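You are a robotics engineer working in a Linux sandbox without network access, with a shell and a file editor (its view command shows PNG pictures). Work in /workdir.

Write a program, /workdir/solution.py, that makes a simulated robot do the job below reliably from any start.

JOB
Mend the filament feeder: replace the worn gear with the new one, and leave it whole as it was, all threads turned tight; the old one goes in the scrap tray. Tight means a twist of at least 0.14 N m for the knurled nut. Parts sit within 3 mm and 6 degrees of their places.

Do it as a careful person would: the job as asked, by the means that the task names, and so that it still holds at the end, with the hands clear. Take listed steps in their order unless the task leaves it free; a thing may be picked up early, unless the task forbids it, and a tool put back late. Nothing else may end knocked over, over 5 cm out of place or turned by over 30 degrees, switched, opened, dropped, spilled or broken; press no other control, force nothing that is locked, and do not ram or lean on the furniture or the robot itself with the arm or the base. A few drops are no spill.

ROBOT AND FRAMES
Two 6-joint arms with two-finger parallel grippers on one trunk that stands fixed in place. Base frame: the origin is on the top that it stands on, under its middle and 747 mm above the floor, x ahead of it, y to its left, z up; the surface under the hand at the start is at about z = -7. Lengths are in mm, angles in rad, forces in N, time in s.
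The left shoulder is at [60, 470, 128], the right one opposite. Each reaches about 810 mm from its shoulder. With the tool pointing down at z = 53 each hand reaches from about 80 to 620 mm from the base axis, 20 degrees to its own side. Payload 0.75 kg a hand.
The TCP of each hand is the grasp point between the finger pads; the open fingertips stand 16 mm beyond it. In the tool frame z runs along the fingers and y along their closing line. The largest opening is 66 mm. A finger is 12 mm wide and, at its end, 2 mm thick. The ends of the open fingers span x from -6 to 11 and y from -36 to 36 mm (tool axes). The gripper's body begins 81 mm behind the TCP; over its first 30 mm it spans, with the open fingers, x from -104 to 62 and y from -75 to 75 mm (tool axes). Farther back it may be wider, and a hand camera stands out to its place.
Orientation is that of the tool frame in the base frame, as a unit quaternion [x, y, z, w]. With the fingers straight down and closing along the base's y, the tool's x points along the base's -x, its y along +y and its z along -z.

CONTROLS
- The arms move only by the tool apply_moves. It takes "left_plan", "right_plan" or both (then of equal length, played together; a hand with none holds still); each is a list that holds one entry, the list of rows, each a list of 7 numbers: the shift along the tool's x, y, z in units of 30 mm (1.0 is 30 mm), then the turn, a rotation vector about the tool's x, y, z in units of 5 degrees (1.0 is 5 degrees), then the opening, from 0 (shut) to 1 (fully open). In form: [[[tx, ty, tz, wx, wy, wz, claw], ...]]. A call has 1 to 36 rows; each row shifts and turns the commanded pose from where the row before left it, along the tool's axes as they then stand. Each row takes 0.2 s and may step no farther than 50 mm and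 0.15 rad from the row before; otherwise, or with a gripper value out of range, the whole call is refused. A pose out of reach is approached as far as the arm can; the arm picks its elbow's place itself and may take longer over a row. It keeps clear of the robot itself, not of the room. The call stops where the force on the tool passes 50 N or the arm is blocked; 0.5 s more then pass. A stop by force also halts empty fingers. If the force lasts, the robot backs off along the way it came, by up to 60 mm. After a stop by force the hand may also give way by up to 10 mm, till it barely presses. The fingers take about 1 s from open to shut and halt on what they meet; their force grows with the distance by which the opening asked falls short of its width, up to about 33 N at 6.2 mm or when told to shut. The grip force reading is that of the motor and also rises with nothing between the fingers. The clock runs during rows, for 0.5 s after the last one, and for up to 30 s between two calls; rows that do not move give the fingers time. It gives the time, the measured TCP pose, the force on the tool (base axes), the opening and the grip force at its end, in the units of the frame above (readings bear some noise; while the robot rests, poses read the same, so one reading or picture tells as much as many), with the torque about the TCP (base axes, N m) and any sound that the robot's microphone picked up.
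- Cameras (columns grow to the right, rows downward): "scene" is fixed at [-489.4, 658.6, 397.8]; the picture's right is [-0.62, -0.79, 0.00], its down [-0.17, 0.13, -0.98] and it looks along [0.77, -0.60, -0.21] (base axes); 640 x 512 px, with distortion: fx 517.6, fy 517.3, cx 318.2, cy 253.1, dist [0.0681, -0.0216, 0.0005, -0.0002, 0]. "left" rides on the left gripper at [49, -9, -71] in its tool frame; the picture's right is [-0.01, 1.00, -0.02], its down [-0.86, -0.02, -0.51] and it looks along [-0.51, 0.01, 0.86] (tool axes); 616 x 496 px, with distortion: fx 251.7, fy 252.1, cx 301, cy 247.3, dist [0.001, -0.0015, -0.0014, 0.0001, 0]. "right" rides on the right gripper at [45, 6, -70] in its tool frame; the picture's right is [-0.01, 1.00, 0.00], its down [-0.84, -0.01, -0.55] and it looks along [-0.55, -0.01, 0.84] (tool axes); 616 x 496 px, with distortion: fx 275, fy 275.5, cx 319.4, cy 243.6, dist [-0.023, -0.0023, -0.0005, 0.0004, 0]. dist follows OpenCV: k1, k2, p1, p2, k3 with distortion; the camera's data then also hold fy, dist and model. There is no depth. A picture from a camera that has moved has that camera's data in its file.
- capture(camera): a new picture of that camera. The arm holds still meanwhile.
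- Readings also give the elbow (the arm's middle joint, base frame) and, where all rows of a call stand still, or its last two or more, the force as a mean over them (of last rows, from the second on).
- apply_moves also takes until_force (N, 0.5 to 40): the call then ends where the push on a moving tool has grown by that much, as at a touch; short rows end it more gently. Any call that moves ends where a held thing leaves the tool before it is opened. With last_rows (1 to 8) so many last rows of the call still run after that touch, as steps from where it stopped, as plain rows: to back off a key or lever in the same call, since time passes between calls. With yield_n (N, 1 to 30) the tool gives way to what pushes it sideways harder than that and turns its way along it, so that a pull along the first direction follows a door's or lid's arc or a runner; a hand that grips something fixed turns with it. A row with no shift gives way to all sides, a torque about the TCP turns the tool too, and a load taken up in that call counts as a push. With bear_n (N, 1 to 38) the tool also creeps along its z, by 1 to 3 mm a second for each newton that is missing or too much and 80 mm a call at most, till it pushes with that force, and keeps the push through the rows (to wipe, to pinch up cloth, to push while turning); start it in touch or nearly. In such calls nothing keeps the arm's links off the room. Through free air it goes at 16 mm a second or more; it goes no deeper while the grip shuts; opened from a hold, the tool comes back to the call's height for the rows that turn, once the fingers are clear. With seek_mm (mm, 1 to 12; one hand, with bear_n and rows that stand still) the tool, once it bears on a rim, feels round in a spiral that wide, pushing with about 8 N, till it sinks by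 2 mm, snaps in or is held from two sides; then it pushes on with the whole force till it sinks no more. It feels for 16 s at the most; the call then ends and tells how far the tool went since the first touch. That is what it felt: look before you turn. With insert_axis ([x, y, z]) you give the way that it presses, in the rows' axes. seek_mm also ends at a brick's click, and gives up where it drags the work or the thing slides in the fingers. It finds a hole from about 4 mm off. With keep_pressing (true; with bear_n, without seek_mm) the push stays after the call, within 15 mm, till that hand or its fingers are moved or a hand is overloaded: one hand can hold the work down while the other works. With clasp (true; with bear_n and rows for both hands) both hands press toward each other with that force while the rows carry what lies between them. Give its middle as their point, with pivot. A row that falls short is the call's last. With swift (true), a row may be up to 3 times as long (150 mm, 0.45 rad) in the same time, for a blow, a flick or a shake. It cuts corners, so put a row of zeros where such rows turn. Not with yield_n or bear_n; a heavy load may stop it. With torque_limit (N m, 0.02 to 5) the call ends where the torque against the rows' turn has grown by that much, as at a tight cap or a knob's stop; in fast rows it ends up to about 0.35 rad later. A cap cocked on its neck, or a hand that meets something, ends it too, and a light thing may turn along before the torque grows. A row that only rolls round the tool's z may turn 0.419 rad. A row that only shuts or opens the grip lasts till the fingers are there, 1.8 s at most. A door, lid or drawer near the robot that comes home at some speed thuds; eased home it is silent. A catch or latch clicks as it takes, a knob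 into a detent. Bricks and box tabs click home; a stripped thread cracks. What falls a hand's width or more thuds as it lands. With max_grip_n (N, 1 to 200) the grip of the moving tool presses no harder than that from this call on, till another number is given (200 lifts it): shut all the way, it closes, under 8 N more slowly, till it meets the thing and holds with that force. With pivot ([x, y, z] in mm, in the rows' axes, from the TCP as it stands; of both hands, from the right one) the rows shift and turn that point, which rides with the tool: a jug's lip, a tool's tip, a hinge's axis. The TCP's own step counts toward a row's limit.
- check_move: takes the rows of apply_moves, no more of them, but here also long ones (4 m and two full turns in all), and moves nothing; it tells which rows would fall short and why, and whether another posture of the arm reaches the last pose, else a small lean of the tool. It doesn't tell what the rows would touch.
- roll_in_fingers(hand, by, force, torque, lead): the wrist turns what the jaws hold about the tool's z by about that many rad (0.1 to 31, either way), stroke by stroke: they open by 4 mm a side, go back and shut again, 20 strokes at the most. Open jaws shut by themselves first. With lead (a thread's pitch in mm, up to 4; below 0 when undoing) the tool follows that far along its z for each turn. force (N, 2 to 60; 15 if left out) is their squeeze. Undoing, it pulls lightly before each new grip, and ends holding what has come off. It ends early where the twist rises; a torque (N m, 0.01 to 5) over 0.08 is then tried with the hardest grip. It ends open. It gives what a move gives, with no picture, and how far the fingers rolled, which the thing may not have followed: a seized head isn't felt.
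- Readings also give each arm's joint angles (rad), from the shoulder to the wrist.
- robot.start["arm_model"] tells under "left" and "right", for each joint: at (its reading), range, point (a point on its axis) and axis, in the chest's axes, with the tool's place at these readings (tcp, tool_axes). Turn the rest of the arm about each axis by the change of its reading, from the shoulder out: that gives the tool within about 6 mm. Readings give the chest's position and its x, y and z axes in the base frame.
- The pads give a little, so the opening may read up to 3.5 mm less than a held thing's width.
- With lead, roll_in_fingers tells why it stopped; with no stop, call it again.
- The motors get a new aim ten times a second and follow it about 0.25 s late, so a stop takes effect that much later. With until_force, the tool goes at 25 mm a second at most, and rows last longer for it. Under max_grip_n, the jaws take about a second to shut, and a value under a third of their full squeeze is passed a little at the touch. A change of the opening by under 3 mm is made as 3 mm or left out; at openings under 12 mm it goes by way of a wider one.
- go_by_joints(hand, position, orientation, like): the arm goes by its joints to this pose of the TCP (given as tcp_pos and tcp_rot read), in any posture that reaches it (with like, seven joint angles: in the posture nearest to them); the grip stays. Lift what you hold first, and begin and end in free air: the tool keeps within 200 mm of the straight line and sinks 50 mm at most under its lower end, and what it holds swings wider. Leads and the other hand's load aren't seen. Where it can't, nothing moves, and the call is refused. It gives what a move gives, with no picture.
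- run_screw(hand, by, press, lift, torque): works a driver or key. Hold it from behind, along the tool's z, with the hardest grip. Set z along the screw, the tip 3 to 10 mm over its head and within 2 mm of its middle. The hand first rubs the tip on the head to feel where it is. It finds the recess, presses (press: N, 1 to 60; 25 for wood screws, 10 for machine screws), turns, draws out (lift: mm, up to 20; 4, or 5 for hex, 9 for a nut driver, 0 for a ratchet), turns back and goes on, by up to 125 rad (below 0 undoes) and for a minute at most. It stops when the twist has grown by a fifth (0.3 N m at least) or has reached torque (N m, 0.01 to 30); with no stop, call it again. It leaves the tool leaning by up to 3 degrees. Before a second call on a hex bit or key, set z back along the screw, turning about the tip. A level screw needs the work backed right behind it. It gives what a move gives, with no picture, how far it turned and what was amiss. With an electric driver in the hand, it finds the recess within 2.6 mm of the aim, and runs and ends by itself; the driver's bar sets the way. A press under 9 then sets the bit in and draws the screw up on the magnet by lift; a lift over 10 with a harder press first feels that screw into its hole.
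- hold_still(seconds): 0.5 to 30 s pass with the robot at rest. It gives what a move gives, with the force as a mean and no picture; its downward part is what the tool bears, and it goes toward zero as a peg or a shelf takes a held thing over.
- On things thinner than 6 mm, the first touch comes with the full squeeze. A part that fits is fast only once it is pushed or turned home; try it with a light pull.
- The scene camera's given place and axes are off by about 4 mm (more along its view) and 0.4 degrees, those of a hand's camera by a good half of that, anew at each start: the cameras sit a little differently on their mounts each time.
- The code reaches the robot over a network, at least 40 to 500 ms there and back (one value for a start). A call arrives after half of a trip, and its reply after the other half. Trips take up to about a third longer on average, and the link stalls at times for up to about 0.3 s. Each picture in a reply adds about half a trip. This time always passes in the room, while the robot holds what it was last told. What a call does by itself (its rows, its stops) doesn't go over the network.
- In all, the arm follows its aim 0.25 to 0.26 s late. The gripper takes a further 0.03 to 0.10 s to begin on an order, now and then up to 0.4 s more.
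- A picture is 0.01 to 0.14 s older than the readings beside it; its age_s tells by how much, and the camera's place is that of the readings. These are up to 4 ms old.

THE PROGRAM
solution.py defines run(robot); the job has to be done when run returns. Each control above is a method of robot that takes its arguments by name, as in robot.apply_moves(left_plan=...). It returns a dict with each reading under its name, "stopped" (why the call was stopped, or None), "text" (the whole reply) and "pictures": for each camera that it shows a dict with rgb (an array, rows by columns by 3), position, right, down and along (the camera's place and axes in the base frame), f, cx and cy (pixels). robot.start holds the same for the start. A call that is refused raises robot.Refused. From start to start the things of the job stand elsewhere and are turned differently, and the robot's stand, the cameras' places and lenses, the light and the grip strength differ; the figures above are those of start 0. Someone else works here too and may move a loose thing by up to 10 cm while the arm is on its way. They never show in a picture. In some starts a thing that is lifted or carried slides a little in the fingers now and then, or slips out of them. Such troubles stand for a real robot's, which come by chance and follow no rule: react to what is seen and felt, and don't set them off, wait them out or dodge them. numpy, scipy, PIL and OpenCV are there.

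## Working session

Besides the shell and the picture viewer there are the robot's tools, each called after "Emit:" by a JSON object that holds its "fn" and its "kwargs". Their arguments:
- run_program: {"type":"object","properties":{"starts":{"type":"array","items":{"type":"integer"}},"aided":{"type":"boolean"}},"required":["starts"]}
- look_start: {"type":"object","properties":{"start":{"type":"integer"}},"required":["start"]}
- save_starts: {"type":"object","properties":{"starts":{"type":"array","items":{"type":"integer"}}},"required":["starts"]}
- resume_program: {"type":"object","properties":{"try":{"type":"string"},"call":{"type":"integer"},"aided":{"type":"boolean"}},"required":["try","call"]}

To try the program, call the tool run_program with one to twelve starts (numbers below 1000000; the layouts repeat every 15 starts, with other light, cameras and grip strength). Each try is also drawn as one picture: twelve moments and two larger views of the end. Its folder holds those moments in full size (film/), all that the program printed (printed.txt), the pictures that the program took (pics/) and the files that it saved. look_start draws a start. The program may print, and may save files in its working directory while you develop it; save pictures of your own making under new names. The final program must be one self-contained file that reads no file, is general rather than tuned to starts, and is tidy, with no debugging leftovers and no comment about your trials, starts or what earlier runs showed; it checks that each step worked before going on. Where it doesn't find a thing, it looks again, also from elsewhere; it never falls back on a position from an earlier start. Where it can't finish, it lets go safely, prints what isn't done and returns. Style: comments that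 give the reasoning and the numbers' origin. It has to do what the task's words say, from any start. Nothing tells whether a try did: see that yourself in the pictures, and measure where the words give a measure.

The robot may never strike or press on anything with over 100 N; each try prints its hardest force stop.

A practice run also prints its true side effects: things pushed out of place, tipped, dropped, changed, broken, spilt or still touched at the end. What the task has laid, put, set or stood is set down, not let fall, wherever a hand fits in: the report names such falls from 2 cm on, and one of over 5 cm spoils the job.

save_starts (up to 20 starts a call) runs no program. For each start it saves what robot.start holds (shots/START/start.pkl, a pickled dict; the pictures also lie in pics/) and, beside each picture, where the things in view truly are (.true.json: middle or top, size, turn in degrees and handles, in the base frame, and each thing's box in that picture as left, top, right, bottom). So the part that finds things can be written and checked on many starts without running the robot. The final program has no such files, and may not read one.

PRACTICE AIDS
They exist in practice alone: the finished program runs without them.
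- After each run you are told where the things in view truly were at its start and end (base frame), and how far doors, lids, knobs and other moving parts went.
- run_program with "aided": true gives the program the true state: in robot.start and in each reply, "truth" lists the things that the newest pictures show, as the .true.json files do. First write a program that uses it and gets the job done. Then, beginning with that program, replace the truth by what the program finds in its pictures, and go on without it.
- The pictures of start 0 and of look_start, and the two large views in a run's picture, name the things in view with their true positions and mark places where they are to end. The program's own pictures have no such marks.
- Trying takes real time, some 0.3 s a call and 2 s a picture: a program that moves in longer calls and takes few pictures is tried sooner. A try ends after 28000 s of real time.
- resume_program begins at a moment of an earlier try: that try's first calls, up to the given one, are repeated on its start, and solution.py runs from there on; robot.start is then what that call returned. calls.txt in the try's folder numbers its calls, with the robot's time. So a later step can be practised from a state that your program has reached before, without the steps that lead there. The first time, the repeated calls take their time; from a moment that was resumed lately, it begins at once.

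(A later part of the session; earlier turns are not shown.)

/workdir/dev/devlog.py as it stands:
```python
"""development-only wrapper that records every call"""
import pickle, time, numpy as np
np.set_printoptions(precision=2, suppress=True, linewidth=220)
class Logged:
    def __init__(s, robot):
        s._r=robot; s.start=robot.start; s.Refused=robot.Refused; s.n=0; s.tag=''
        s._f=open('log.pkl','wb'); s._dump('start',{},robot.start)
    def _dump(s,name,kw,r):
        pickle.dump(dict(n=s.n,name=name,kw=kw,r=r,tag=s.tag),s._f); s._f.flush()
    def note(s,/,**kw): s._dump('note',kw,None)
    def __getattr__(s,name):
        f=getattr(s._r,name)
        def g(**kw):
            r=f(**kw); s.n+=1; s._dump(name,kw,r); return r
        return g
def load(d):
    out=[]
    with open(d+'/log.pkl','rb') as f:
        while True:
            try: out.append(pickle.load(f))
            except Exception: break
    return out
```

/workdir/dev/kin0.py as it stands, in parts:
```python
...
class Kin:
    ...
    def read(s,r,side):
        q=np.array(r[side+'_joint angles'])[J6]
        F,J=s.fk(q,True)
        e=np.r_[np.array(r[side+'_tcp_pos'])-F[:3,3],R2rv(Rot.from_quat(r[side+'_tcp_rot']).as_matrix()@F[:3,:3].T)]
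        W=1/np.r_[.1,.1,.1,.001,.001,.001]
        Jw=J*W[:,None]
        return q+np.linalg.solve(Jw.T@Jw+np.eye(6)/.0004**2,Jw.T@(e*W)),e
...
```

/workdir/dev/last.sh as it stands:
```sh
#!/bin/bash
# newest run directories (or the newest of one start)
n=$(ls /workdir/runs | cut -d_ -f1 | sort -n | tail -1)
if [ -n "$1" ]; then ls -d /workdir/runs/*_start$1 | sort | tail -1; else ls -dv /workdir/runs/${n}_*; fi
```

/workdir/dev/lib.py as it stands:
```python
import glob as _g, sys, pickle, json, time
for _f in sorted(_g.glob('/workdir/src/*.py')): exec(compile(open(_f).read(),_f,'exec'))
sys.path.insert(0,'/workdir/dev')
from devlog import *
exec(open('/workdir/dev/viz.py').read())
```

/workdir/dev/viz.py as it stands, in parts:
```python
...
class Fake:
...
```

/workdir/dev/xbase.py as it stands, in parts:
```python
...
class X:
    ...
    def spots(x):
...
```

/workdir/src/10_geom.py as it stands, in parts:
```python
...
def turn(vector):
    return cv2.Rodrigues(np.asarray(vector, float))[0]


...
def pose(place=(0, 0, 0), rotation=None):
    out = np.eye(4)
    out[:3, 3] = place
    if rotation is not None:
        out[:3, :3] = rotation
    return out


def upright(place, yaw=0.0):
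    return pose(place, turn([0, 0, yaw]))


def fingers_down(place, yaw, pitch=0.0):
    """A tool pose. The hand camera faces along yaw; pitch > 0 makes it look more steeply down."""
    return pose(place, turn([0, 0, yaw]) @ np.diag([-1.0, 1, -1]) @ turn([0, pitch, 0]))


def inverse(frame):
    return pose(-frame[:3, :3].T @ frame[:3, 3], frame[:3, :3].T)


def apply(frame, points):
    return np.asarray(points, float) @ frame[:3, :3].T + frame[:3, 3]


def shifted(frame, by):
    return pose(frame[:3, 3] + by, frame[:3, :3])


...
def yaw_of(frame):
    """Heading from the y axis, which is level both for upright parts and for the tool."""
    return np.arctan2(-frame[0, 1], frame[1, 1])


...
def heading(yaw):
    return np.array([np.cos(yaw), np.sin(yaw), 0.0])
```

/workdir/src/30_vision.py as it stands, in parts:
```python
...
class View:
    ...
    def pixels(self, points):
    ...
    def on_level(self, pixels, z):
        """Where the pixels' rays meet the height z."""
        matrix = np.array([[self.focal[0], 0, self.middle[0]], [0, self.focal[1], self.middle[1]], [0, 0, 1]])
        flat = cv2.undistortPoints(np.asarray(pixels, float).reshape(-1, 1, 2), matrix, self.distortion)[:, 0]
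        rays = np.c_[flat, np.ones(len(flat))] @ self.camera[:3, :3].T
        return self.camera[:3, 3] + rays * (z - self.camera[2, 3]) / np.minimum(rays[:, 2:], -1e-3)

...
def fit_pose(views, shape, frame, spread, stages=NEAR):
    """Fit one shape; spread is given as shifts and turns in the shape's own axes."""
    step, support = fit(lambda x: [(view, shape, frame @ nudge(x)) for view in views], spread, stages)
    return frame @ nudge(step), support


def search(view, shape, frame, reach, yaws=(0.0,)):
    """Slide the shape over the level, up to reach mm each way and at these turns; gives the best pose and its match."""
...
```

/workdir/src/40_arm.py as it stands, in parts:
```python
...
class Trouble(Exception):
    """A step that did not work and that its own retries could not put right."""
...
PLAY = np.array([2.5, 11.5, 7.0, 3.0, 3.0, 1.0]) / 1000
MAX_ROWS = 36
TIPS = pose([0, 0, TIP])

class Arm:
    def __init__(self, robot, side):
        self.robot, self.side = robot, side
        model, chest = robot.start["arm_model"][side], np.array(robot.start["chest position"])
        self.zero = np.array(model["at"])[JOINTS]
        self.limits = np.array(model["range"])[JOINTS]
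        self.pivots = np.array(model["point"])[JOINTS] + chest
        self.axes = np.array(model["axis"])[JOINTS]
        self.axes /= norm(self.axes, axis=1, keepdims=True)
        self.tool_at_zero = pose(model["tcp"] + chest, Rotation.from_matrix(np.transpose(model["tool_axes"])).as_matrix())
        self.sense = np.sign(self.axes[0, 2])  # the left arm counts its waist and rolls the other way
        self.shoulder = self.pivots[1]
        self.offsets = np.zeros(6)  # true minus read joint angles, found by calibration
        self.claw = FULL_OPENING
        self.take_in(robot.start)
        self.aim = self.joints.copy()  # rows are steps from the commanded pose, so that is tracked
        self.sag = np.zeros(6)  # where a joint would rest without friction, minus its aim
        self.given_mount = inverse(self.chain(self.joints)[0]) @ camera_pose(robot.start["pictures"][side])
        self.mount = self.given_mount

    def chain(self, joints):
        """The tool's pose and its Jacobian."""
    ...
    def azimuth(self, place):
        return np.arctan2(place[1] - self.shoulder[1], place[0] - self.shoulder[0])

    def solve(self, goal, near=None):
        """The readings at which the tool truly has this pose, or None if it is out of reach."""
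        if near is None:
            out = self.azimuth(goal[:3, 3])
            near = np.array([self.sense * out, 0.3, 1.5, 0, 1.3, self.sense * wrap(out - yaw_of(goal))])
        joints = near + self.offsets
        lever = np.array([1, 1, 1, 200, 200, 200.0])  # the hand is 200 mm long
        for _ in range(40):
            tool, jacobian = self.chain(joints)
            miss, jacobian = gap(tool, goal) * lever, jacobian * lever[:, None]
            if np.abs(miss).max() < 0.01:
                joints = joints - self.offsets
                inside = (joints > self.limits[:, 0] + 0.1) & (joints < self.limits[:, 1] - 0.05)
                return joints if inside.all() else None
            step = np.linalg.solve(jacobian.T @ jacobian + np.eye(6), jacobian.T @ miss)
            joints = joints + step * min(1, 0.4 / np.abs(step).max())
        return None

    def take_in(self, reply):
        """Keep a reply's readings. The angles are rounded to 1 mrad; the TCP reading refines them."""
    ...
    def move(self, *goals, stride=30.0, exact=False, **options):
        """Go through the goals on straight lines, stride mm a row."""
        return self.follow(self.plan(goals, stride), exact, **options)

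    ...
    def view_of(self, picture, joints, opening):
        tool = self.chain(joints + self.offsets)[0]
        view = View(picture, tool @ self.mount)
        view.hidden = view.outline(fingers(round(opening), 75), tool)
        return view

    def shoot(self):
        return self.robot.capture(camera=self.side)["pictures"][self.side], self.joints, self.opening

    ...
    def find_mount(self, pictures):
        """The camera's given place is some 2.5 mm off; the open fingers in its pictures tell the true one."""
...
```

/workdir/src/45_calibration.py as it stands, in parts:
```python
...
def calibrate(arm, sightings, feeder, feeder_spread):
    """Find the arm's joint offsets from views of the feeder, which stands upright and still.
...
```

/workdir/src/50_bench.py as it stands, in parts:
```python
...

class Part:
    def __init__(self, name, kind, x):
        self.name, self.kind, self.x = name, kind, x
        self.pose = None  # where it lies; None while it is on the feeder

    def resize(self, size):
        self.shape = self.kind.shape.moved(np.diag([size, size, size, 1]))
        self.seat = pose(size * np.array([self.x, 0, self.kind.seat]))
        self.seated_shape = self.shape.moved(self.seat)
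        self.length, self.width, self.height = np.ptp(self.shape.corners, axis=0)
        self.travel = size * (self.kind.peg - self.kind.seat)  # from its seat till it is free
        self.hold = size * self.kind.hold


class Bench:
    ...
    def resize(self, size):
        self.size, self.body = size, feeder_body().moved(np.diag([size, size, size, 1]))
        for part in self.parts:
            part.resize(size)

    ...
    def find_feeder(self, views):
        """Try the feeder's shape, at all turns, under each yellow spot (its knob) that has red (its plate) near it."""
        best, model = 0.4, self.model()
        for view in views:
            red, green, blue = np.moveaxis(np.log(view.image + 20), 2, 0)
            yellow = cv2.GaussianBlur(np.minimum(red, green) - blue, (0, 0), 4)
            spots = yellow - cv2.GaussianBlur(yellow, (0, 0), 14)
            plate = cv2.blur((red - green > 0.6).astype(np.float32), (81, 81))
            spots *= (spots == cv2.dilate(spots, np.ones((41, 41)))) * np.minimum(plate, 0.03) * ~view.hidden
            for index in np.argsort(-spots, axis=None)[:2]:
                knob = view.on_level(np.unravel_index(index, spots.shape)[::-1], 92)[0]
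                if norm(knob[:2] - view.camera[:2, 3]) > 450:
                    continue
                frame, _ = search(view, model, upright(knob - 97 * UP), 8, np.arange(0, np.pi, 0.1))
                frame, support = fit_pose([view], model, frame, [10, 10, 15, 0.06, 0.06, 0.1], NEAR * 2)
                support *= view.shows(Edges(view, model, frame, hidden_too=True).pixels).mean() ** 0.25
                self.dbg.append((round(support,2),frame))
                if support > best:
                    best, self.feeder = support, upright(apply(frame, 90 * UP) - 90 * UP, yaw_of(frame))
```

```bash
cd /workdir && python - <<'E'
s=open('src/50_bench.py').read()
s=s.replace("                self.dbg.append((round(support,2),frame))\n","").replace("best, model = 0.4,","best, model = 0.45,")
s=s.replace("knob = view.on_level(np.unravel_index(index, spots.shape)[::-1], 92)[0]","knob = view.on_level(np.unravel_index(index, spots.shape)[::-1], TABLE + 97)[0]")
s=s.replace("""best, self.feeder = support, upright(apply(frame, 90 * UP) - 90 * UP, yaw_of(frame))""","""top = view.on_level(view.pixels(apply(frame, 90 * UP)), TABLE + 90)[0]
                    best, self.feeder = support, upright(top - 90 * UP, yaw_of(frame))""")
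s=s.replace("class Part:","TABLE = -7.0  # the table's height to within a centimetre, until the calibration measures it\n\n\nclass Part:")
open('src/50_bench.py','w').write(s)
s=open('src/40_arm.py').read()
s=s.replace('''    def solve(self''','''    def stretch(self, frame):
        return norm(apply(frame, [0, 0, -HAND]) - self.shoulder)

    def within_reach(self, frame):
        """The same place, with the fingers swung outward as far as it takes to reach it."""
        axis = np.cross(heading(self.azimuth(frame[:3, 3])), UP)
        for lean in np.arange(0, 0.8, 0.04):
            leaning = pose(frame[:3, 3], turn(axis * lean) @ frame[:3, :3])
            if self.stretch(leaning) < REACH:
                break
        return leaning

    def solve(self''')
s=s.replace("lever = np.array([1, 1, 1, 200, 200, 200.0])  # the hand is 200 mm long","lever = np.array([1, 1, 1, HAND, HAND, HAND])")
s=s.replace("MAX_ROWS = 36\n","HAND = 200.0  # from the wrist to the TCP\nREACH = 588.0  # from the shoulder to the wrist; the arm is straight, and hard to steer, at 606\nMAX_ROWS = 36\n")
s=s.replace("self.shoulder = self.pivots[1]\n","self.shoulder = self.pivots[1]\n        self.own = np.sign(self.shoulder[1])  # the sign of y on this arm's side\n")
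open('src/40_arm.py','w').write(s)
E
cat > src/60_survey.py <<'E'
# ---------------------------------------------------------------------------
# The survey: find the things, and calibrate both arms on the feeder.
# ---------------------------------------------------------------------------

OVERHEAD = 310.0  # the fingertips then pass over the 265 mm tall leaflet
# Looks over the table as x, y (to the arm's own side), yaw, pitch; the second round only if something is missing.
SURVEY_ROUNDS = (((320, 150, 0, 0.05), (200, 150, 0, 0.3), (120, 220, 0, 0.5)),
                 ((260, 120, -1.2, 0.1), (380, 260, -0.6, 0.2), (120, 130, -2.2, 0.2), (260, 330, 0, 0.3)))
# Looks at the feeder as yaw (from the arm's own direction), setback and height. Turning the
# hand separates the errors of the wrist's joints; changing its distance tells the feeder's size.
CALIBRATION_LOOKS = ((0.3, 90, 230), (0.3, 0, 210), (1.3, 0, 145), (2.5, 10, 145), (0.1, 30, 138))


def park(arm):
    here = arm.tool
    lifted = arm.within_reach(shifted(here, UP * np.clip(OVERHEAD - here[2, 3], 0, 110)))
    arm.claw = FULL_OPENING
    arm.move(lifted, fingers_down([300, arm.own * 400, OVERHEAD], 0), stride=40)


def survey(arms, bench):
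    """Gives the arms with the one that is nearer to the feeder first."""
    shots, calibrated = [], False
    for arm in arms:
        park(arm)
    for looks in SURVEY_ROUNDS:
        for arm in arms:
            for x, y, yaw, pitch in looks:
                arm.move(arm.within_reach(fingers_down([x, arm.own * y, OVERHEAD], arm.own * yaw, pitch)), stride=40)
                shots.append((arm, arm.shoot()))
            park(arm)
        if not calibrated:
            for arm in arms:
                arm.find_mount([shot[0] for owner, shot in shots if owner is arm])
            bench.find_feeder([arm.view_of(*shot) for arm, shot in shots])
            if bench.feeder is None:
                continue
            arms = sorted(arms, key=lambda arm: norm(bench.feeder[:3, 3] - arm.shoulder))
            for arm in arms:
                shots += [(arm, shot) for shot in measure_feeder(arm, bench, first=arm is arms[0])]
                park(arm)
            calibrated = True
        if bench.map_table([arm.view_of(*shot) for arm, shot in shots]):
            return arms
    raise Trouble("the feeder and both trays could not be found")


def measure_feeder(arm, bench, first):
    """Calibrate the arm on the feeder. The first arm also finds the feeder's pose and size, and which end is which."""
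    model, guess, shots = bench.model(), bench.feeder, []
    spread = [30, 30, 6, 0.2, 0.03] if first else [0.01, 0.01, 0.01, 1e-4, 1e-4]
    ways = [upright([0, 0, 0], yaw) for yaw in ((0, np.pi) if first else (0,))]
    sightings, votes, feeder = [[] for _ in ways], np.zeros(len(ways)), guess
    for extra in (0, 0.3):
        for yaw, setback, height in CALIBRATION_LOOKS:
            if height < 200 and not votes.any():
                break  # too low for a hand whose place is still some centimetres uncertain
            yaw = arm.azimuth(feeder[:3, 3]) + arm.own * (yaw - extra)
            arm.move(arm.within_reach(fingers_down(feeder[:3, 3] + height * UP - setback * heading(yaw), yaw)))
            shots.append(arm.shoot())
            view = arm.view_of(*shots[-1])
            reach, yaws = (15, (-0.03, 0, 0.03)) if votes.any() else (50, np.arange(-0.2, 0.21, 0.05))
            for k, way in enumerate(ways):
                start, _ = search(view, model, feeder @ way, reach, yaws)
                seen, support = max((fit_pose([view], model, start, [20, 20, 20, 0.1, 0.1, 0.1], stages)
                                     for stages in (NEAR * 2, FAR)), key=lambda result: result[1])
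                if support > 0.45:
                    sightings[k].append((shots[-1][1], inverse(view.camera) @ seen))
                    votes[k] += support
                LOG('cal', arm.side, k, round(support, 2))
            if votes.any():
                way = ways[votes.argmax()]
                found, size, errors = calibrate(arm, sightings[votes.argmax()], guess @ way, spread)
                feeder = found @ way
        LOG('calibrated', arm.side, votes, np.degrees(arm.offsets), errors if votes.any() else None)
        if votes.any() and (errors < 2.5).sum() >= 4:
            bench.feeder = found
            bench.resize(bench.size * size)
            return shots
    raise Trouble(f"the {arm.side} camera's views of the feeder do not agree")


E
cat > dev/build.sh <<'E'
#!/bin/bash
# dev build: sources + logging wrapper.  usage: dev/build.sh dev/main.py
cd /workdir; (cat src/*.py; echo; cat dev/devlog.py dev/hooks.py $1) > solution.py; python -m pyflakes solution.py 2>/dev/null | grep -v "imported but\|redefinition"; python -c "import ast;ast.parse(open('solution.py').read())"
E
cat > dev/hooks.py <<'E'
import sys, traceback
_R=[None]; _OUT=[None]
def LOG(*a):
    if _OUT[0]: print(_R[0].n,*[round(float(v),2) if isinstance(v,(float,np.floating)) else v for v in a],file=_OUT[0])
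def begin(robot):
    _R[0]=robot=Logged(robot); _OUT[0]=open('out.txt','w',buffering=1); return robot
E
echo "LOG=lambda *a:None" >> dev/lib.py
cat > dev/m_survey.py <<'E'
def run(robot):
    robot=begin(robot); arms=[Arm(robot,s) for s in('left','right')]; b=Bench(); keep=[]
    b.map_table=lambda views:keep.extend(views) or True
    arms=survey(arms,b)
    pickle.dump(dict(views=[{k:v for k,v in vars(w).items() if k not in('image','edge_maps')} for w in keep],F=b.feeder,s=b.size,off={a.side:(a.offsets,a.mount) for a in arms}),open('survey.pkl','wb'))
    LOG('done',arms[1].reply['time'],b.feeder[:3,3],np.degrees(yaw_of(b.feeder)),b.size)
E
chmod +x dev/build.sh; dev/build.sh dev/m_survey.py
```

```text
(no output)
```

Emit:
{"fn": "run_program", "kwargs": {"starts": [15,16,17,19,20,21,22,23,26,27,28,29], "aided": true}}

```text
start 15: the program ran to its end; ended at 73 s after 38 calls; force stops 0; side effects: none; picture: runs/019_start15/film.png
truly, at the start (base frame, mm): feeder body middle [145.0, -92.0, 40.0], turned -42.0 degrees; idler bearing middle [131.0, -79.0, 52.0], turned -42.0 degrees; new gear middle [249.0, 65.0, 6.0], turned 90.0 degrees; feeder cover middle [145.0, -92.0, 71.0], turned -42.0 degrees; knurled nut middle [117.0, -66.0, 82.0], turned 49.0 degrees; knurled nut middle [173.0, -117.0, 83.0], turned 80.0 degrees; feed knob middle [146.0, -93.0, 85.0], turned -42.0 degrees; worn gear middle [146.0, -93.0, 56.0], turned -42.0 degrees; scrap tray top [232.0, -268.0, -3.0], turned -109.0 degrees; scrap tray middle [232.0, -268.0, 3.0], turned -109.0 degrees; toy crab middle [264.0, -610.0, 4.0], turned -18.0 degrees; clicker case middle [155.0, -606.0, 3.0], turned 39.0 degrees; leaflet middle [517.0, -178.0, 125.0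], turned -84.0 degrees
truly, at the end (base frame, mm): feeder body middle [145.0, -92.0, 40.0], turned -42.0 degrees; idler bearing middle [131.0, -79.0, 52.0], turned -42.0 degrees; new gear middle [249.0, 65.0, 6.0], turned 90.0 degrees; feeder cover middle [145.0, -92.0, 71.0], turned -42.0 degrees; knurled nut middle [117.0, -66.0, 82.0], turned 49.0 degrees; knurled nut middle [173.0, -117.0, 83.0], turned 80.0 degrees; feed knob middle [146.0, -93.0, 85.0], turned -42.0 degrees; worn gear middle [146.0, -93.0, 56.0], turned -42.0 degrees; scrap tray top [232.0, -268.0, -3.0], turned -109.0 degrees; scrap tray middle [232.0, -268.0, 3.0], turned -109.0 degrees; toy crab middle [264.0, -610.0, 4.0], turned -18.0 degrees; leaflet middle [517.0, -178.0, 125.0], turned -84.0 degrees; clicker case middle [155.0, -606.0, 3.0], turned 39.0 degrees; parts tray middle [286.0, 99.0, -2.0], turned -87.0 degrees

start 16: the program ran to its end; ended at 81 s after 38 calls; force stops 0; side effects: none; picture: runs/019_start16/film.png
truly, at the start (base frame, mm): feeder body middle [138.0, 52.0, 40.0], turned 109.0 degrees; idler bearing middle [144.0, 34.0, 51.0], turned 109.0 degrees; new gear middle [249.0, -97.0, 6.0], turned -110.0 degrees; feeder cover middle [138.0, 52.0, 71.0], turned 109.0 degrees; knurled nut middle [150.0, 16.0, 82.0], turned 109.0 degrees; knurled nut middle [126.0, 88.0, 82.0], turned -62.0 degrees; feed knob middle [137.0, 54.0, 85.0], turned 109.0 degrees; worn gear middle [137.0, 54.0, 55.0], turned 109.0 degrees; scrap tray top [22.0, 236.0, -4.0], turned 122.0 degrees; parts tray middle [242.0, -154.0, -3.0], turned 144.0 degrees; scrap tray middle [22.0, 236.0, 2.0], turned 122.0 degrees
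truly, at the end (base frame, mm): feeder body middle [138.0, 52.0, 40.0], turned 109.0 degrees; idler bearing middle [144.0, 34.0, 51.0], turned 109.0 degrees; new gear middle [249.0, -97.0, 6.0], turned -110.0 degrees; feeder cover middle [138.0, 52.0, 71.0], turned 109.0 degrees; knurled nut middle [150.0, 16.0, 82.0], turned 109.0 degrees; knurled nut middle [126.0, 88.0, 82.0], turned -62.0 degrees; feed knob middle [137.0, 54.0, 85.0], turned 109.0 degrees; worn gear middle [137.0, 54.0, 55.0], turned 109.0 degrees; scrap tray top [22.0, 236.0, -4.0], turned 122.0 degrees; parts tray middle [242.0, -154.0, -3.0], turned 144.0 degrees; scrap tray middle [22.0, 236.0, 2.0], turned 122.0 degrees

start 17: the program ran to its end; ended at 75 s after 38 calls; force stops 0; side effects: none; picture: runs/019_start17/film.png
truly, at the start (base frame, mm): feeder body middle [309.0, -21.0, 39.0], turned -59.0 degrees; idler bearing middle [300.0, -5.0, 50.0], turned -59.0 degrees; new gear middle [195.0, 129.0, 5.0], turned 31.0 degrees; feeder cover middle [309.0, -21.0, 70.0], turned -59.0 degrees; knurled nut middle [290.0, 11.0, 81.0], turned 74.0 degrees; knurled nut middle [329.0, -53.0, 80.0], turned -59.0 degrees; feed knob middle [310.0, -22.0, 84.0], turned -59.0 degrees; worn gear middle [310.0, -22.0, 54.0], turned -59.0 degrees; scrap tray middle [165.0, -194.0, 1.0], turned -61.0 degrees; parts tray middle [235.0, 178.0, -4.0], turned -68.0 degrees; leaflet middle [534.0, 76.0, 124.0], turned -87.0 degrees; clicker case middle [231.0, -470.0, 1.0], turned -3.0 degrees; toy crab middle [372.0, -492.0, 3.0], turned 38.0 degrees
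truly, at the end (base frame, mm): feeder body middle [309.0, -21.0, 39.0], turned -59.0 degrees; idler bearing middle [300.0, -5.0, 50.0], turned -59.0 degrees; new gear middle [195.0, 129.0, 5.0], turned 31.0 degrees; feeder cover middle [309.0, -21.0, 70.0], turned -59.0 degrees; knurled nut middle [290.0, 11.0, 81.0], turned 74.0 degrees; knurled nut middle [329.0, -53.0, 80.0], turned -59.0 degrees; feed knob middle [310.0, -22.0, 84.0], turned -59.0 degrees; clicker case middle [231.0, -470.0, 1.0], turned -3.0 degrees; toy crab middle [372.0, -492.0, 3.0], turned 38.0 degrees; parts tray middle [235.0, 178.0, -4.0], turned -68.0 degrees; scrap tray middle [165.0, -194.0, 1.0], turned -61.0 degrees

start 19: the program ran to its end; ended at 86 s after 38 calls; force stops 0; side effects: none; picture: runs/019_start19/film.png
truly, at the start (base frame, mm): feeder body middle [151.0, 99.0, 38.0], turned 81.0 degrees; idler bearing middle [148.0, 82.0, 49.0], turned 81.0 degrees; new gear middle [95.0, -96.0, 5.0], turned -50.0 degrees; feeder cover middle [151.0, 99.0, 69.0], turned 81.0 degrees; knurled nut middle [145.0, 63.0, 79.0], turned 81.0 degrees; knurled nut middle [156.0, 135.0, 79.0], turned -17.0 degrees; feed knob middle [151.0, 101.0, 82.0], turned 81.0 degrees; worn gear middle [151.0, 101.0, 53.0], turned 81.0 degrees; scrap tray top [35.0, 276.0, -4.0], turned 98.0 degrees
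truly, at the end (base frame, mm): feeder body middle [151.0, 99.0, 38.0], turned 81.0 degrees; idler bearing middle [148.0, 82.0, 49.0], turned 81.0 degrees; new gear middle [95.0, -96.0, 5.0], turned -50.0 degrees; feeder cover middle [151.0, 99.0, 69.0], turned 81.0 degrees; knurled nut middle [145.0, 63.0, 79.0], turned 81.0 degrees; knurled nut middle [156.0, 135.0, 79.0], turned -17.0 degrees; feed knob middle [151.0, 101.0, 82.0], turned 81.0 degrees; worn gear middle [151.0, 101.0, 53.0], turned 81.0 degrees; scrap tray top [35.0, 276.0, -4.0], turned 98.0 degrees; clicker case middle [169.0, 601.0, 3.0], turned 176.0 degrees; scrap tray middle [35.0, 276.0, 1.0], turned 98.0 degrees

start 20: the program ran to its end; ended at 73 s after 38 calls; force stops 0; side effects: none; picture: runs/019_start20/film.png
truly, at the start (base frame, mm): feeder body middle [124.0, -91.0, 46.0], turned 64.0 degrees; idler bearing middle [116.0, -107.0, 58.0], turned 64.0 degrees; feeder cover middle [124.0, -91.0, 77.0], turned 64.0 degrees; knurled nut middle [107.0, -124.0, 88.0], turned 173.0 degrees; knurled nut middle [140.0, -57.0, 87.0], turned 64.0 degrees; feed knob middle [125.0, -89.0, 91.0], turned 64.0 degrees; worn gear middle [125.0, -89.0, 61.0], turned 64.0 degrees; scrap tray top [231.0, 27.0, 3.0], turned 49.0 degrees; toy crab middle [326.0, 383.0, 11.0], turned 172.0 degrees; clicker case middle [417.0, 273.0, 9.0], turned 109.0 degrees
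truly, at the end (base frame, mm): feeder body middle [124.0, -91.0, 46.0], turned 64.0 degrees; idler bearing middle [116.0, -107.0, 58.0], turned 64.0 degrees; new gear middle [11.0, -158.0, 12.0], turned 90.0 degrees; feeder cover middle [124.0, -91.0, 77.0], turned 64.0 degrees; knurled nut middle [107.0, -124.0, 88.0], turned 173.0 degrees; knurled nut middle [140.0, -57.0, 87.0], turned 64.0 degrees; feed knob middle [125.0, -89.0, 91.0], turned 64.0 degrees; worn gear middle [125.0, -89.0, 61.0], turned 64.0 degrees; scrap tray top [231.0, 27.0, 3.0], turned 49.0 degrees; toy crab middle [326.0, 383.0, 11.0], turned 172.0 degrees; clicker case middle [417.0, 273.0, 9.0], turned 109.0 degrees

start 21: the program ran to its end; ended at 76 s after 38 calls; force stops 0; side effects: none; picture: runs/019_start21/film.png
truly, at the start (base frame, mm): feeder body middle [152.0, 5.0, 36.0], turned -24.0 degrees; idler bearing middle [137.0, 12.0, 47.0], turned -24.0 degrees; new gear middle [211.0, 192.0, 4.0], turned 82.0 degrees; feeder cover middle [152.0, 5.0, 66.0], turned -24.0 degrees; knurled nut middle [120.0, 19.0, 77.0], turned 121.0 degrees; knurled nut middle [185.0, -10.0, 76.0], turned -24.0 degrees; feed knob middle [154.0, 4.0, 79.0], turned -24.0 degrees; worn gear middle [154.0, 4.0, 51.0], turned -24.0 degrees; scrap tray top [271.0, -137.0, -6.0], turned -76.0 degrees; parts tray middle [252.0, 219.0, -4.0], turned -80.0 degrees; leaflet middle [521.0, 61.0, 123.0], turned -72.0 degrees; scrap tray middle [271.0, -137.0, 1.0], turned -76.0 degrees; clicker case middle [214.0, -410.0, 2.0], turned -23.0 degrees
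truly, at the end (base frame, mm): feeder body middle [152.0, 5.0, 36.0], turned -24.0 degrees; idler bearing middle [137.0, 12.0, 47.0], turned -24.0 degrees; new gear middle [211.0, 192.0, 4.0], turned 82.0 degrees; feeder cover middle [152.0, 5.0, 66.0], turned -24.0 degrees; knurled nut middle [120.0, 19.0, 77.0], turned 121.0 degrees; knurled nut middle [185.0, -10.0, 76.0], turned -24.0 degrees; feed knob middle [154.0, 4.0, 79.0], turned -24.0 degrees; worn gear middle [154.0, 4.0, 51.0], turned -24.0 degrees; scrap tray top [271.0, -137.0, -6.0], turned -76.0 degrees; clicker case middle [214.0, -410.0, 2.0], turned -23.0 degrees; toy crab middle [421.0, -507.0, 1.0], turned 41.0 degrees; parts tray middle [252.0, 219.0, -4.0], turned -80.0 degrees; scrap tray middle [271.0, -137.0, 1.0], turned -76.0 degrees

start 22: the program ran to its end; ended at 78 s after 38 calls; force stops 0; side effects: none; picture: runs/019_start22/film.png
truly, at the start (base frame, mm): feeder body middle [196.0, 55.0, 43.0], turned -171.0 degrees; idler bearing middle [215.0, 58.0, 54.0], turned -171.0 degrees; new gear middle [268.0, -82.0, 9.0], turned -74.0 degrees; feeder cover middle [196.0, 55.0, 74.0], turned -171.0 degrees; knurled nut middle [234.0, 61.0, 85.0], turned -171.0 degrees; knurled nut middle [159.0, 49.0, 85.0], turned 93.0 degrees; feed knob middle [194.0, 55.0, 88.0], turned -171.0 degrees; worn gear middle [194.0, 55.0, 58.0], turned -171.0 degrees; scrap tray top [34.0, 174.0, -2.0], turned 137.0 degrees; parts tray middle [256.0, -156.0, 0.0], turned 125.0 degrees; scrap tray middle [34.0, 174.0, 4.0], turned 137.0 degrees
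truly, at the end (base frame, mm): feeder body middle [196.0, 55.0, 43.0], turned -171.0 degrees; idler bearing middle [215.0, 58.0, 54.0], turned -171.0 degrees; new gear middle [268.0, -82.0, 9.0], turned -74.0 degrees; feeder cover middle [196.0, 55.0, 74.0], turned -171.0 degrees; knurled nut middle [234.0, 61.0, 85.0], turned -171.0 degrees; knurled nut middle [159.0, 49.0, 85.0], turned 93.0 degrees; feed knob middle [194.0, 55.0, 88.0], turned -171.0 degrees; worn gear middle [194.0, 55.0, 58.0], turned -171.0 degrees; scrap tray top [34.0, 174.0, -2.0], turned 137.0 degrees; parts tray middle [256.0, -156.0, 0.0], turned 125.0 degrees

start 23: the program ran to its end; ended at 86 s after 38 calls; force stops 0; side effects: none; picture: runs/019_start23/film.png
truly, at the start (base frame, mm): feeder body middle [134.0, -70.0, 38.0], turned 10.0 degrees; idler bearing middle [117.0, -73.0, 49.0], turned 10.0 degrees; new gear middle [-3.0, -173.0, 5.0], turned -91.0 degrees; feeder cover middle [134.0, -70.0, 68.0], turned 10.0 degrees; knurled nut middle [98.0, -76.0, 78.0], turned 10.0 degrees; knurled nut middle [170.0, -64.0, 79.0], turned 108.0 degrees; feed knob middle [136.0, -70.0, 81.0], turned 10.0 degrees; worn gear middle [136.0, -70.0, 53.0], turned 10.0 degrees; scrap tray top [252.0, 13.0, -5.0], turned 28.0 degrees; toy crab middle [390.0, 381.0, 3.0], turned 80.0 degrees; clicker case middle [485.0, 311.0, 2.0], turned 128.0 degrees
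truly, at the end (base frame, mm): feeder body middle [134.0, -70.0, 38.0], turned 10.0 degrees; idler bearing middle [117.0, -73.0, 49.0], turned 10.0 degrees; new gear middle [-3.0, -173.0, 5.0], turned -91.0 degrees; feeder cover middle [134.0, -70.0, 68.0], turned 10.0 degrees; knurled nut middle [98.0, -76.0, 78.0], turned 10.0 degrees; knurled nut middle [170.0, -64.0, 79.0], turned 108.0 degrees; feed knob middle [136.0, -70.0, 81.0], turned 10.0 degrees; worn gear middle [136.0, -70.0, 53.0], turned 10.0 degrees; scrap tray top [252.0, 13.0, -5.0], turned 28.0 degrees; toy crab middle [390.0, 381.0, 3.0], turned 80.0 degrees; clicker case middle [485.0, 311.0, 2.0], turned 128.0 degrees

start 26: the program ran to its end; ended at 78 s after 38 calls; force stops 0; side effects: none; picture: runs/019_start26/film.png
truly, at the start (base frame, mm): feeder body middle [125.0, 65.0, 40.0], turned -83.0 degrees; feeder cover middle [125.0, 65.0, 71.0], turned -83.0 degrees; knurled nut middle [121.0, 102.0, 82.0], turned -83.0 degrees; knurled nut middle [130.0, 28.0, 82.0], turned 119.0 degrees; feed knob middle [126.0, 63.0, 85.0], turned -83.0 degrees; worn gear middle [126.0, 63.0, 56.0], turned -83.0 degrees; scrap tray top [265.0, -130.0, -3.0], turned -75.0 degrees; scrap tray middle [265.0, -130.0, 3.0], turned -75.0 degrees; leaflet middle [555.0, -18.0, 125.0], turned -89.0 degrees; parts tray middle [259.0, 266.0, -2.0], turned -95.0 degrees; clicker case middle [190.0, -378.0, 4.0], turned -17.0 degrees
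truly, at the end (base frame, mm): feeder body middle [125.0, 65.0, 40.0], turned -83.0 degrees; new gear middle [200.0, 232.0, 7.0], turned 151.0 degrees; feeder cover middle [125.0, 65.0, 71.0], turned -83.0 degrees; knurled nut middle [121.0, 102.0, 82.0], turned -83.0 degrees; knurled nut middle [130.0, 28.0, 82.0], turned 119.0 degrees; feed knob middle [126.0, 63.0, 85.0], turned -83.0 degrees; scrap tray top [265.0, -130.0, -3.0], turned -75.0 degrees; clicker case middle [190.0, -378.0, 4.0], turned -17.0 degrees; parts tray middle [259.0, 266.0, -2.0], turned -95.0 degrees; toy crab middle [457.0, -389.0, 4.0], turned -22.0 degrees; scrap tray middle [265.0, -130.0, 3.0], turned -75.0 degrees

start 27: the program crashed; ended at 66 s after 35 calls; force stops 0; side effects: none; picture: runs/019_start27/film.png
truly, at the start (base frame, mm): feeder body middle [321.0, -99.0, 44.0], turned -107.0 degrees; idler bearing middle [326.0, -83.0, 54.0], turned -107.0 degrees; new gear middle [260.0, 85.0, 12.0], turned -135.0 degrees; feeder cover middle [321.0, -99.0, 73.0], turned -107.0 degrees; knurled nut middle [331.0, -66.0, 84.0], turned 114.0 degrees; knurled nut middle [311.0, -133.0, 83.0], turned -111.0 degrees; feed knob middle [320.0, -101.0, 86.0], turned -107.0 degrees; worn gear middle [320.0, -101.0, 58.0], turned -107.0 degrees; scrap tray top [194.0, -228.0, 2.0], turned -85.0 degrees; parts tray middle [283.0, 127.0, 4.0], turned -78.0 degrees; leaflet middle [581.0, -192.0, 131.0], turned -91.0 degrees; toy crab middle [338.0, -551.0, 10.0], turned 6.0 degrees; scrap tray middle [194.0, -228.0, 8.0], turned -85.0 degrees; clicker case middle [201.0, -587.0, 9.0], turned 15.0 degrees
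truly, at the end (base frame, mm): feeder body middle [321.0, -99.0, 44.0], turned -107.0 degrees; idler bearing middle [326.0, -83.0, 54.0], turned -107.0 degrees; new gear middle [260.0, 85.0, 12.0], turned -135.0 degrees; feeder cover middle [321.0, -99.0, 73.0], turned -107.0 degrees; knurled nut middle [331.0, -66.0, 84.0], turned 114.0 degrees; knurled nut middle [311.0, -133.0, 83.0], turned -111.0 degrees; feed knob middle [320.0, -101.0, 86.0], turned -107.0 degrees; worn gear middle [320.0, -101.0, 58.0], turned -107.0 degrees; scrap tray top [194.0, -228.0, 2.0], turned -85.0 degrees; scrap tray middle [194.0, -228.0, 8.0], turned -85.0 degrees; leaflet middle [581.0, -192.0, 131.0], turned -91.0 degrees; parts tray middle [283.0, 127.0, 4.0], turned -78.0 degrees; toy crab middle [338.0, -551.0, 10.0], turned 6.0 degrees; clicker case middle [201.0, -587.0, 9.0], turned 15.0 degrees
Traceback (most recent call last):
  File "solution.py", line 833, in run
    arms=survey(arms,b)
  File "solution.py", line 758, in survey
    shots += [(arm, shot) for shot in measure_feeder(arm, bench, first=arm is arms[0])]
                                      ~~~~~~~~~~~~~~^^^^^^^^^^^^^^^^^^^^^^^^^^^^^^^^^^
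  File "solution.py", line 777, in measure_feeder
    arm.move(arm.within_reach(fingers_down(feeder[:3, 3] + height * UP - setback * heading(yaw), yaw)))
    ~~~~~~~~^^^^^^^^^^^^^^^^^^^^^^^^^^^^^^^^^^^^^^^^^^^^^^^^^^^^^^^^^^^^^^^^^^^^^^^^^^^^^^^^^^^^^^^^^^^
  File "solution.py", line 554, in move
    return self.follow(self.plan(goals, stride), exact, **options)
                       ~~~~~~~~~^^^^^^^^^^^^^^^
  File "solution.py", line 514, in plan
    raise Trouble(f"the {self.side} arm can't reach {np.round(frame[:3, 3])}")
<run_path>.Trouble: the left arm can't reach [ 320. -103.  134.]

start 28: the program ran to its end; ended at 86 s after 38 calls; force stops 0; side effects: none; picture: runs/019_start28/film.png
truly, at the start (base frame, mm): feeder body middle [145.0, -88.0, 43.0], turned 73.0 degrees; idler bearing middle [140.0, -105.0, 54.0], turned 73.0 degrees; new gear middle [13.0, -190.0, 10.0], turned 46.0 degrees; feeder cover middle [145.0, -88.0, 74.0], turned 73.0 degrees; knurled nut middle [134.0, -124.0, 84.0], turned 73.0 degrees; knurled nut middle [156.0, -53.0, 84.0], turned 73.0 degrees; feed knob middle [146.0, -86.0, 88.0], turned 73.0 degrees; worn gear middle [146.0, -86.0, 58.0], turned 73.0 degrees; scrap tray top [236.0, 91.0, 0.0], turned 17.0 degrees; toy crab middle [297.0, 447.0, 8.0], turned 172.0 degrees; clicker case middle [413.0, 305.0, 7.0], turned 151.0 degrees
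truly, at the end (base frame, mm): feeder body middle [145.0, -88.0, 43.0], turned 73.0 degrees; idler bearing middle [140.0, -105.0, 54.0], turned 73.0 degrees; new gear middle [13.0, -190.0, 10.0], turned 46.0 degrees; feeder cover middle [145.0, -88.0, 74.0], turned 73.0 degrees; knurled nut middle [134.0, -124.0, 84.0], turned 73.0 degrees; knurled nut middle [156.0, -53.0, 84.0], turned 73.0 degrees; feed knob middle [146.0, -86.0, 88.0], turned 73.0 degrees; worn gear middle [146.0, -86.0, 58.0], turned 73.0 degrees; scrap tray top [236.0, 91.0, 0.0], turned 17.0 degrees; toy crab middle [297.0, 447.0, 8.0], turned 172.0 degrees; clicker case middle [413.0, 305.0, 7.0], turned 151.0 degrees

start 29: the program ran to its end; ended at 74 s after 38 calls; force stops 0; side effects: none; picture: runs/019_start29/film.png
truly, at the start (base frame, mm): feeder body middle [130.0, 58.0, 44.0], turned 78.0 degrees; idler bearing middle [126.0, 41.0, 55.0], turned 78.0 degrees; new gear middle [157.0, -90.0, 13.0], turned -98.0 degrees; feeder cover middle [130.0, 58.0, 74.0], turned 78.0 degrees; knurled nut middle [122.0, 23.0, 84.0], turned -127.0 degrees; knurled nut middle [137.0, 92.0, 84.0], turned -19.0 degrees; feed knob middle [130.0, 60.0, 87.0], turned 78.0 degrees; worn gear middle [130.0, 60.0, 59.0], turned 78.0 degrees; scrap tray top [197.0, 280.0, 3.0], turned 94.0 degrees; scrap tray middle [197.0, 280.0, 9.0], turned 94.0 degrees; clicker case middle [325.0, 522.0, 10.0], turned -172.0 degrees
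truly, at the end (base frame, mm): feeder body middle [130.0, 58.0, 44.0], turned 78.0 degrees; idler bearing middle [126.0, 41.0, 55.0], turned 78.0 degrees; new gear middle [157.0, -90.0, 13.0], turned -98.0 degrees; feeder cover middle [130.0, 58.0, 74.0], turned 78.0 degrees; knurled nut middle [122.0, 23.0, 84.0], turned -127.0 degrees; knurled nut middle [137.0, 92.0, 84.0], turned -19.0 degrees; feed knob middle [130.0, 60.0, 87.0], turned 78.0 degrees; worn gear middle [130.0, 60.0, 59.0], turned 78.0 degrees; scrap tray top [197.0, 280.0, 3.0], turned 94.0 degrees; clicker case middle [325.0, 522.0, 10.0], turned -172.0 degrees; scrap tray middle [197.0, 280.0, 9.0], turned 94.0 degrees; parts tray middle [105.0, -137.0, 4.0], turned 81.0 degrees
```

```bash
cd /workdir; for d in $(dev/last.sh); do echo ${d##*_} $(grep -h "calibrated\|done" $d/out.txt | cut -d' ' -f3- | tr -s ' '); done
```

```text
start15 right [2.61 2.96] [-0.02 0.09 -0.3 0.49 -0.93 -1.36] [0.19 0.22 0.29 0.77 0.22] left [3.44] [-0.74 -0.13 1.29 1.03 -0.95 3.4 ] [1. 0.88 1.06 0.76 0.14] 73.3 [147.95 -90.79 -6.58] -41.84 0.98
start16 left [3.56 3.16] [ 0.14 0.4 0.45 -3.95 -0.64 -0.61] [0.22 0.75 0.34 0.32 0.07] right [3.47] [ 0.65 1.31 -1.48 -2.15 -2.44 -0.94] [3.67 0.75 0.79 1.65 0.58] 81.1 [145.43 56.13 -12.3 ] 110.4 0.99
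start17 right [2.98 3.37] [ 0.1 0.17 0.64 -3.11 -0.89 2.62] [0.45 0.65 0.42 0.41 0.42] left [3.48] [-0.18 1.62 -2.17 -0.22 -0.4 -0.01] [2.39 1.83 1.42 1.9 1.08] 75.3 [316.9 -27.68 -11.75] -59.82 0.99
start19 left [3.56 3.18] [ 0.06 0.99 0.73 -2.22 -0.92 -0.32] [0.37 0.72 0.85 0.34 0.33] right [3.47] [ 0.51 1.39 -0.53 -3.37 0.07 1.3 ] [1.87 1.16 0.57 0.62 0.89] 85.6 [153.43 99.94 -15.32] 81.41 0.96
start20 right [3.33 2.94] [-0.08 0.99 -0.29 -3.73 1.93 3. ] [0.36 0.23 0.63 0.5 0.29] left [3.43] [-0.72 -0.85 1.64 3.22 -1.69 -3.27] [1.74 0.17 1.07 1.43 0.24] 73.1 [123.88 -88.91 -2.29] 62.88 0.97
start21 right [3.06 3.46] [-0.06 -0.1 0.18 1.98 -1.1 1.67] [0.24 0.43 0.38 0.44 0.57] left [3.36] [-1.07 -0.41 0.63 1.29 1.02 1.22] [1.58 0.78 0.55 0.63 0.38] 75.7 [151.07 6.89 -11.17] -23.73 0.94
start22 left [3. 3.42] [-0.02 0.39 0.55 -1.63 -1.1 -2.48] [0.16 0.8 0.27 0.12 0.41] right [3.46] [-1.44 1.13 -0.56 -0.18 2.2 -0.63] [3.44 1.45 0.63 0.95 1.09] 77.8 [202.23 57.77 -9.17] -170.66 1.0
start23 right [3.48 3.09] [-0.04 0.4 0.45 1.48 -0.2 2.53] [0.06 0.57 0.99 0.14 0.09] left [3.4] [ 1.73 0.06 0.83 -2.45 -1.72 0.06] [3.17 0.53 0.88 0.45 0.56] 85.9 [129.23 -67.45 -11.01] 10.52 0.95
start26 left [3.2 3.58] [-0.03 0.31 0.28 -0.33 -0.16 -2.2 ] [0.19 0.51 0.41 0.35 0.39] right [3.47] [-0.87 -0.4 0.71 1.59 0.92 -1.47] [1.81 0.55 0.61 1.36 0.14] 78.0 [125.22 63.81 -8.31] -83.02 0.98
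start27 right [2.94 3.32] [ 0.06 0.23 0.1 -0.67 -0.48 2.64] [0.24 0.3 0.26 0.2 0.32]
start28 right [3.65 3.29] [-0.1 -0.12 0.61 2.67 0.67 1.67] [0.17 0.87 0.32 0.03 0.15] left [3.54] [ 1.46 -1.18 3.05 -0.03 -2. 4.16] [6.31 0.32 1.19 1.26 1.44] 85.5 [133.89 -82.91 -6.56] 73.99 0.98
start29 left [3.18 2.81] [ 0. 0.37 -0.19 -0.28 -1.65 -1.77] [0.26 0.62 0.36 0.16 0.52] right [3.59] [-0.4 -0.23 0.37 0.9 -1.17 -0.69] [0.76 0.44 0.4 0.54 0.45] 73.5 [134.61 57.8 -2.16] 78.18 0.93
```

```bash
cd /workdir && cat > src/45_calibration.py <<'E'
# How far the joints' readings are from their true angles (measured spread), and how well
# the feeder's x, y, z, yaw and size are known before the calibration.
OFFSET_SPREAD = [0.015, 0.012, 0.012, 0.05, 0.025, 0.05]
FEEDER_SPREAD = [30, 30, 6, 0.2, 0.03]


def calibrate(arms, sightings, feeder):
    """Find the arms' joint offsets from views of the feeder, which stands upright and still.

    sightings lists (arm, joints, the feeder's pose in the camera's frame).
    Gives the feeder's pose, its size relative to the model, and each view's error in mm."""
    top = pose([0, 0, 90])  # where the work is done, and where the pictures fix the pose best

    def errors(x):
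        size = np.diag([1, 1, 1, 1 + x[4]])  # a larger feeder that looks the same is farther away
        for arm, offsets in zip(arms, x[5:].reshape(-1, 6)):
            arm.offsets = offsets
        return np.array([gap(feeder @ upright(x[:3], x[3]) @ top,
                             arm.chain(joints + arm.offsets)[0] @ arm.mount @ pose((seen @ size)[:3, 3], seen[:3, :3]) @ top)
                         for arm, joints, seen in sightings])

    def misfit(state):
        scaled = (errors(state * spread) / [0.3, 0.3, 0.3, 0.004, 0.004, 0.003]).ravel()
        return np.r_[scaled / (1 + (scaled / 2) ** 2) ** 0.25, state]  # damps the pull of a bad view

    spread = np.array(FEEDER_SPREAD + OFFSET_SPREAD * len(arms))
    x = least_squares(misfit, np.zeros(len(spread))).x * spread
    return feeder @ upright(x[:3], x[3]), 1 + x[4], norm(errors(x)[:, :3], axis=1)


E
cat > dev/cal8.py <<'E'
exec(open('/workdir/dev/lib.py').read())
import glob,os
for d in sorted(glob.glob('runs/019_*')):
    if not os.path.exists(d+'/survey.pkl'): continue
    L=load(d); st=L[0]['r']; S=pickle.load(open(d+'/survey.pkl','rb')); A={k:Arm(Fake(st),k) for k in('left','right')}; shots=[]
    for k,a in A.items(): a.offsets,a.mount=S['off'][k]
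    truth={}
    for e in L:
        for t in (e['r'] or {}).get('truth',[]):
            if 'centre' in t: truth[t['name']]=t
        if e['name']=='apply_moves': A[[k for k in e['kw'] if 'plan' in k][0][:-5]].take_in(e['r'])
        if e['name']=='capture': a=A[e['kw']['camera']]; shots.append((a,(e['r']['pictures'][a.side],a.joints,a.opening)))
    b=Bench(); b.resize(S['s']); m=b.model(); sg=[]
    for a,sh in shots[6:]:
        v=a.view_of(*sh); f,_=search(v,m,S['F'],10); f,sup=fit_pose([v],m,f,[20]*3+[.1]*3,NEAR*2); sg.append((a,sh[1],inverse(v.camera)@f))
    t=truth['feeder body']; g=S['F'].copy(); g[2,3]=-7; t0=time.time(); F,k,e=calibrate(list(A.values()),sg,g)
    print(d[-2:],F[:3,3]-[*t['centre'][:2],t['foot_top_z'][0]],round(k*S['s']-sum(t['size'][:2])/230,3),*[np.round(np.degrees(a.offsets),1) for a in A.values()],np.round(e,1),round(time.time()-t0,1))
    pickle.dump(dict(views=[{k:v for k,v in vars(a.view_of(*sh)).items()} for a,sh in shots],side=[a.side for a,_ in shots],F=F,s=k*S['s'],truth=truth),open(f'/tmp/sv{d[-2:]}.pkl','wb'))
E
python dev/cal8.py
```

```text
15 [ 4.39 -0.85  0.54] -0.01 [-0.8  0.4  0.4  1.  -0.7  3.2] [-0.3 -0.2  0.1  0.5 -1.  -1.5] [0.4 0.3 0.4 0.6 0.3 0.4 1.2 0.8 0.4 0.1] 0.4
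16 [-1.52  0.84 -5.4 ] 0.001 [ 1.4  0.7  0.2 -3.9 -0.7 -0.5] [ 1.6  0.7 -0.2 -2.3 -2.7  1.1] [0.4 0.8 0.2 0.3 0.1 0.8 0.4 0.7 0.6 0.4] 0.6
17 [ 1.17 -2.42 -2.77] -0.001 [ 0.3  0.3  0.2 -0.2 -1.1  1.3] [ 1.   0.2  0.7 -3.1 -1.   2.6] [0.7 0.6 0.4 0.6 0.2 0.9 0.7 0.2 0.5 1.2] 0.4
19 [-2.21 -0.74 -7.13] -0.004 [ 0.8  1.1  0.7 -2.2 -1.  -0.3] [ 0.9  0.9  0.3 -3.3 -0.1  2.4] [0.6 0.7 0.7 0.3 0.4 0.3 0.8 0.3 0.3 0.6] 0.4
20 [-2.02 -1.97 -1.02] -0.004 [-0.5 -0.2  0.2  3.2 -1.3 -2.6] [ 0.1  0.2  0.5 -3.7  2.   2.8] [1.5 0.3 0.9 0.5 0.3 0.9 0.2 0.3 0.3 0.2] 0.4
21 [-0.17  0.64 -0.78] -0.005 [-1.1 -0.2  0.3  1.3  1.   1.2] [-0.2 -0.2  0.5  1.9 -1.2  1.6] [0.6 0.2 0.4 0.6 0.5 0.8 0.6 0.6 0.5 0.3] 0.5
22 [-1.38  0.86 -4.47] -0.0 [ 1.   0.3  0.7 -1.7 -1.2 -2.6] [-0.8  0.5  0.5 -0.1  2.1  1.1] [0.1 0.8 0.3 0.2 0.4 0.2 1.  1.1 0.3 0.1] 0.4
23 [ 1.72  1.72 -1.69] -0.004 [ 1.1  0.2  0.4 -2.6 -1.7 -1.4] [-0.9  0.4  0.3  1.5 -0.   2.5] [0.2 0.7 0.9 0.1 0.2 1.3 0.4 0.6 0.4 0.2] 0.3
26 [-0.3   2.39 -1.35] -0.004 [-0.  -0.3  1.1 -0.4 -0.4 -2.5] [-0.8  0.2 -0.2  1.6  1.  -1.1] [0.7 0.7 0.6 0.2 0.6 0.5 0.5 0.3 0.7 0.3] 0.3
28 [-0.19 -1.24 -2.41] -0.002 [ 0.4  0.2  0.6  0.  -1.6  1.7] [-1.8 -0.8  1.4  2.6  0.6  1.5] [0.9 0.7 0.7 0.4 0.1 0.7 0.9 0.4 0.4 0.6] 0.6
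29 [3.19 1.41 0.33] 0.001 [ 0.2 -0.1  0.1 -0.3 -1.6 -2. ] [-0.2 -0.1 -0.1  1.  -1.1 -0.1] [0.7 0.6 0.3 0.  0.4 0.1 0.2 0.3 0.4 0.4] 0.4
```

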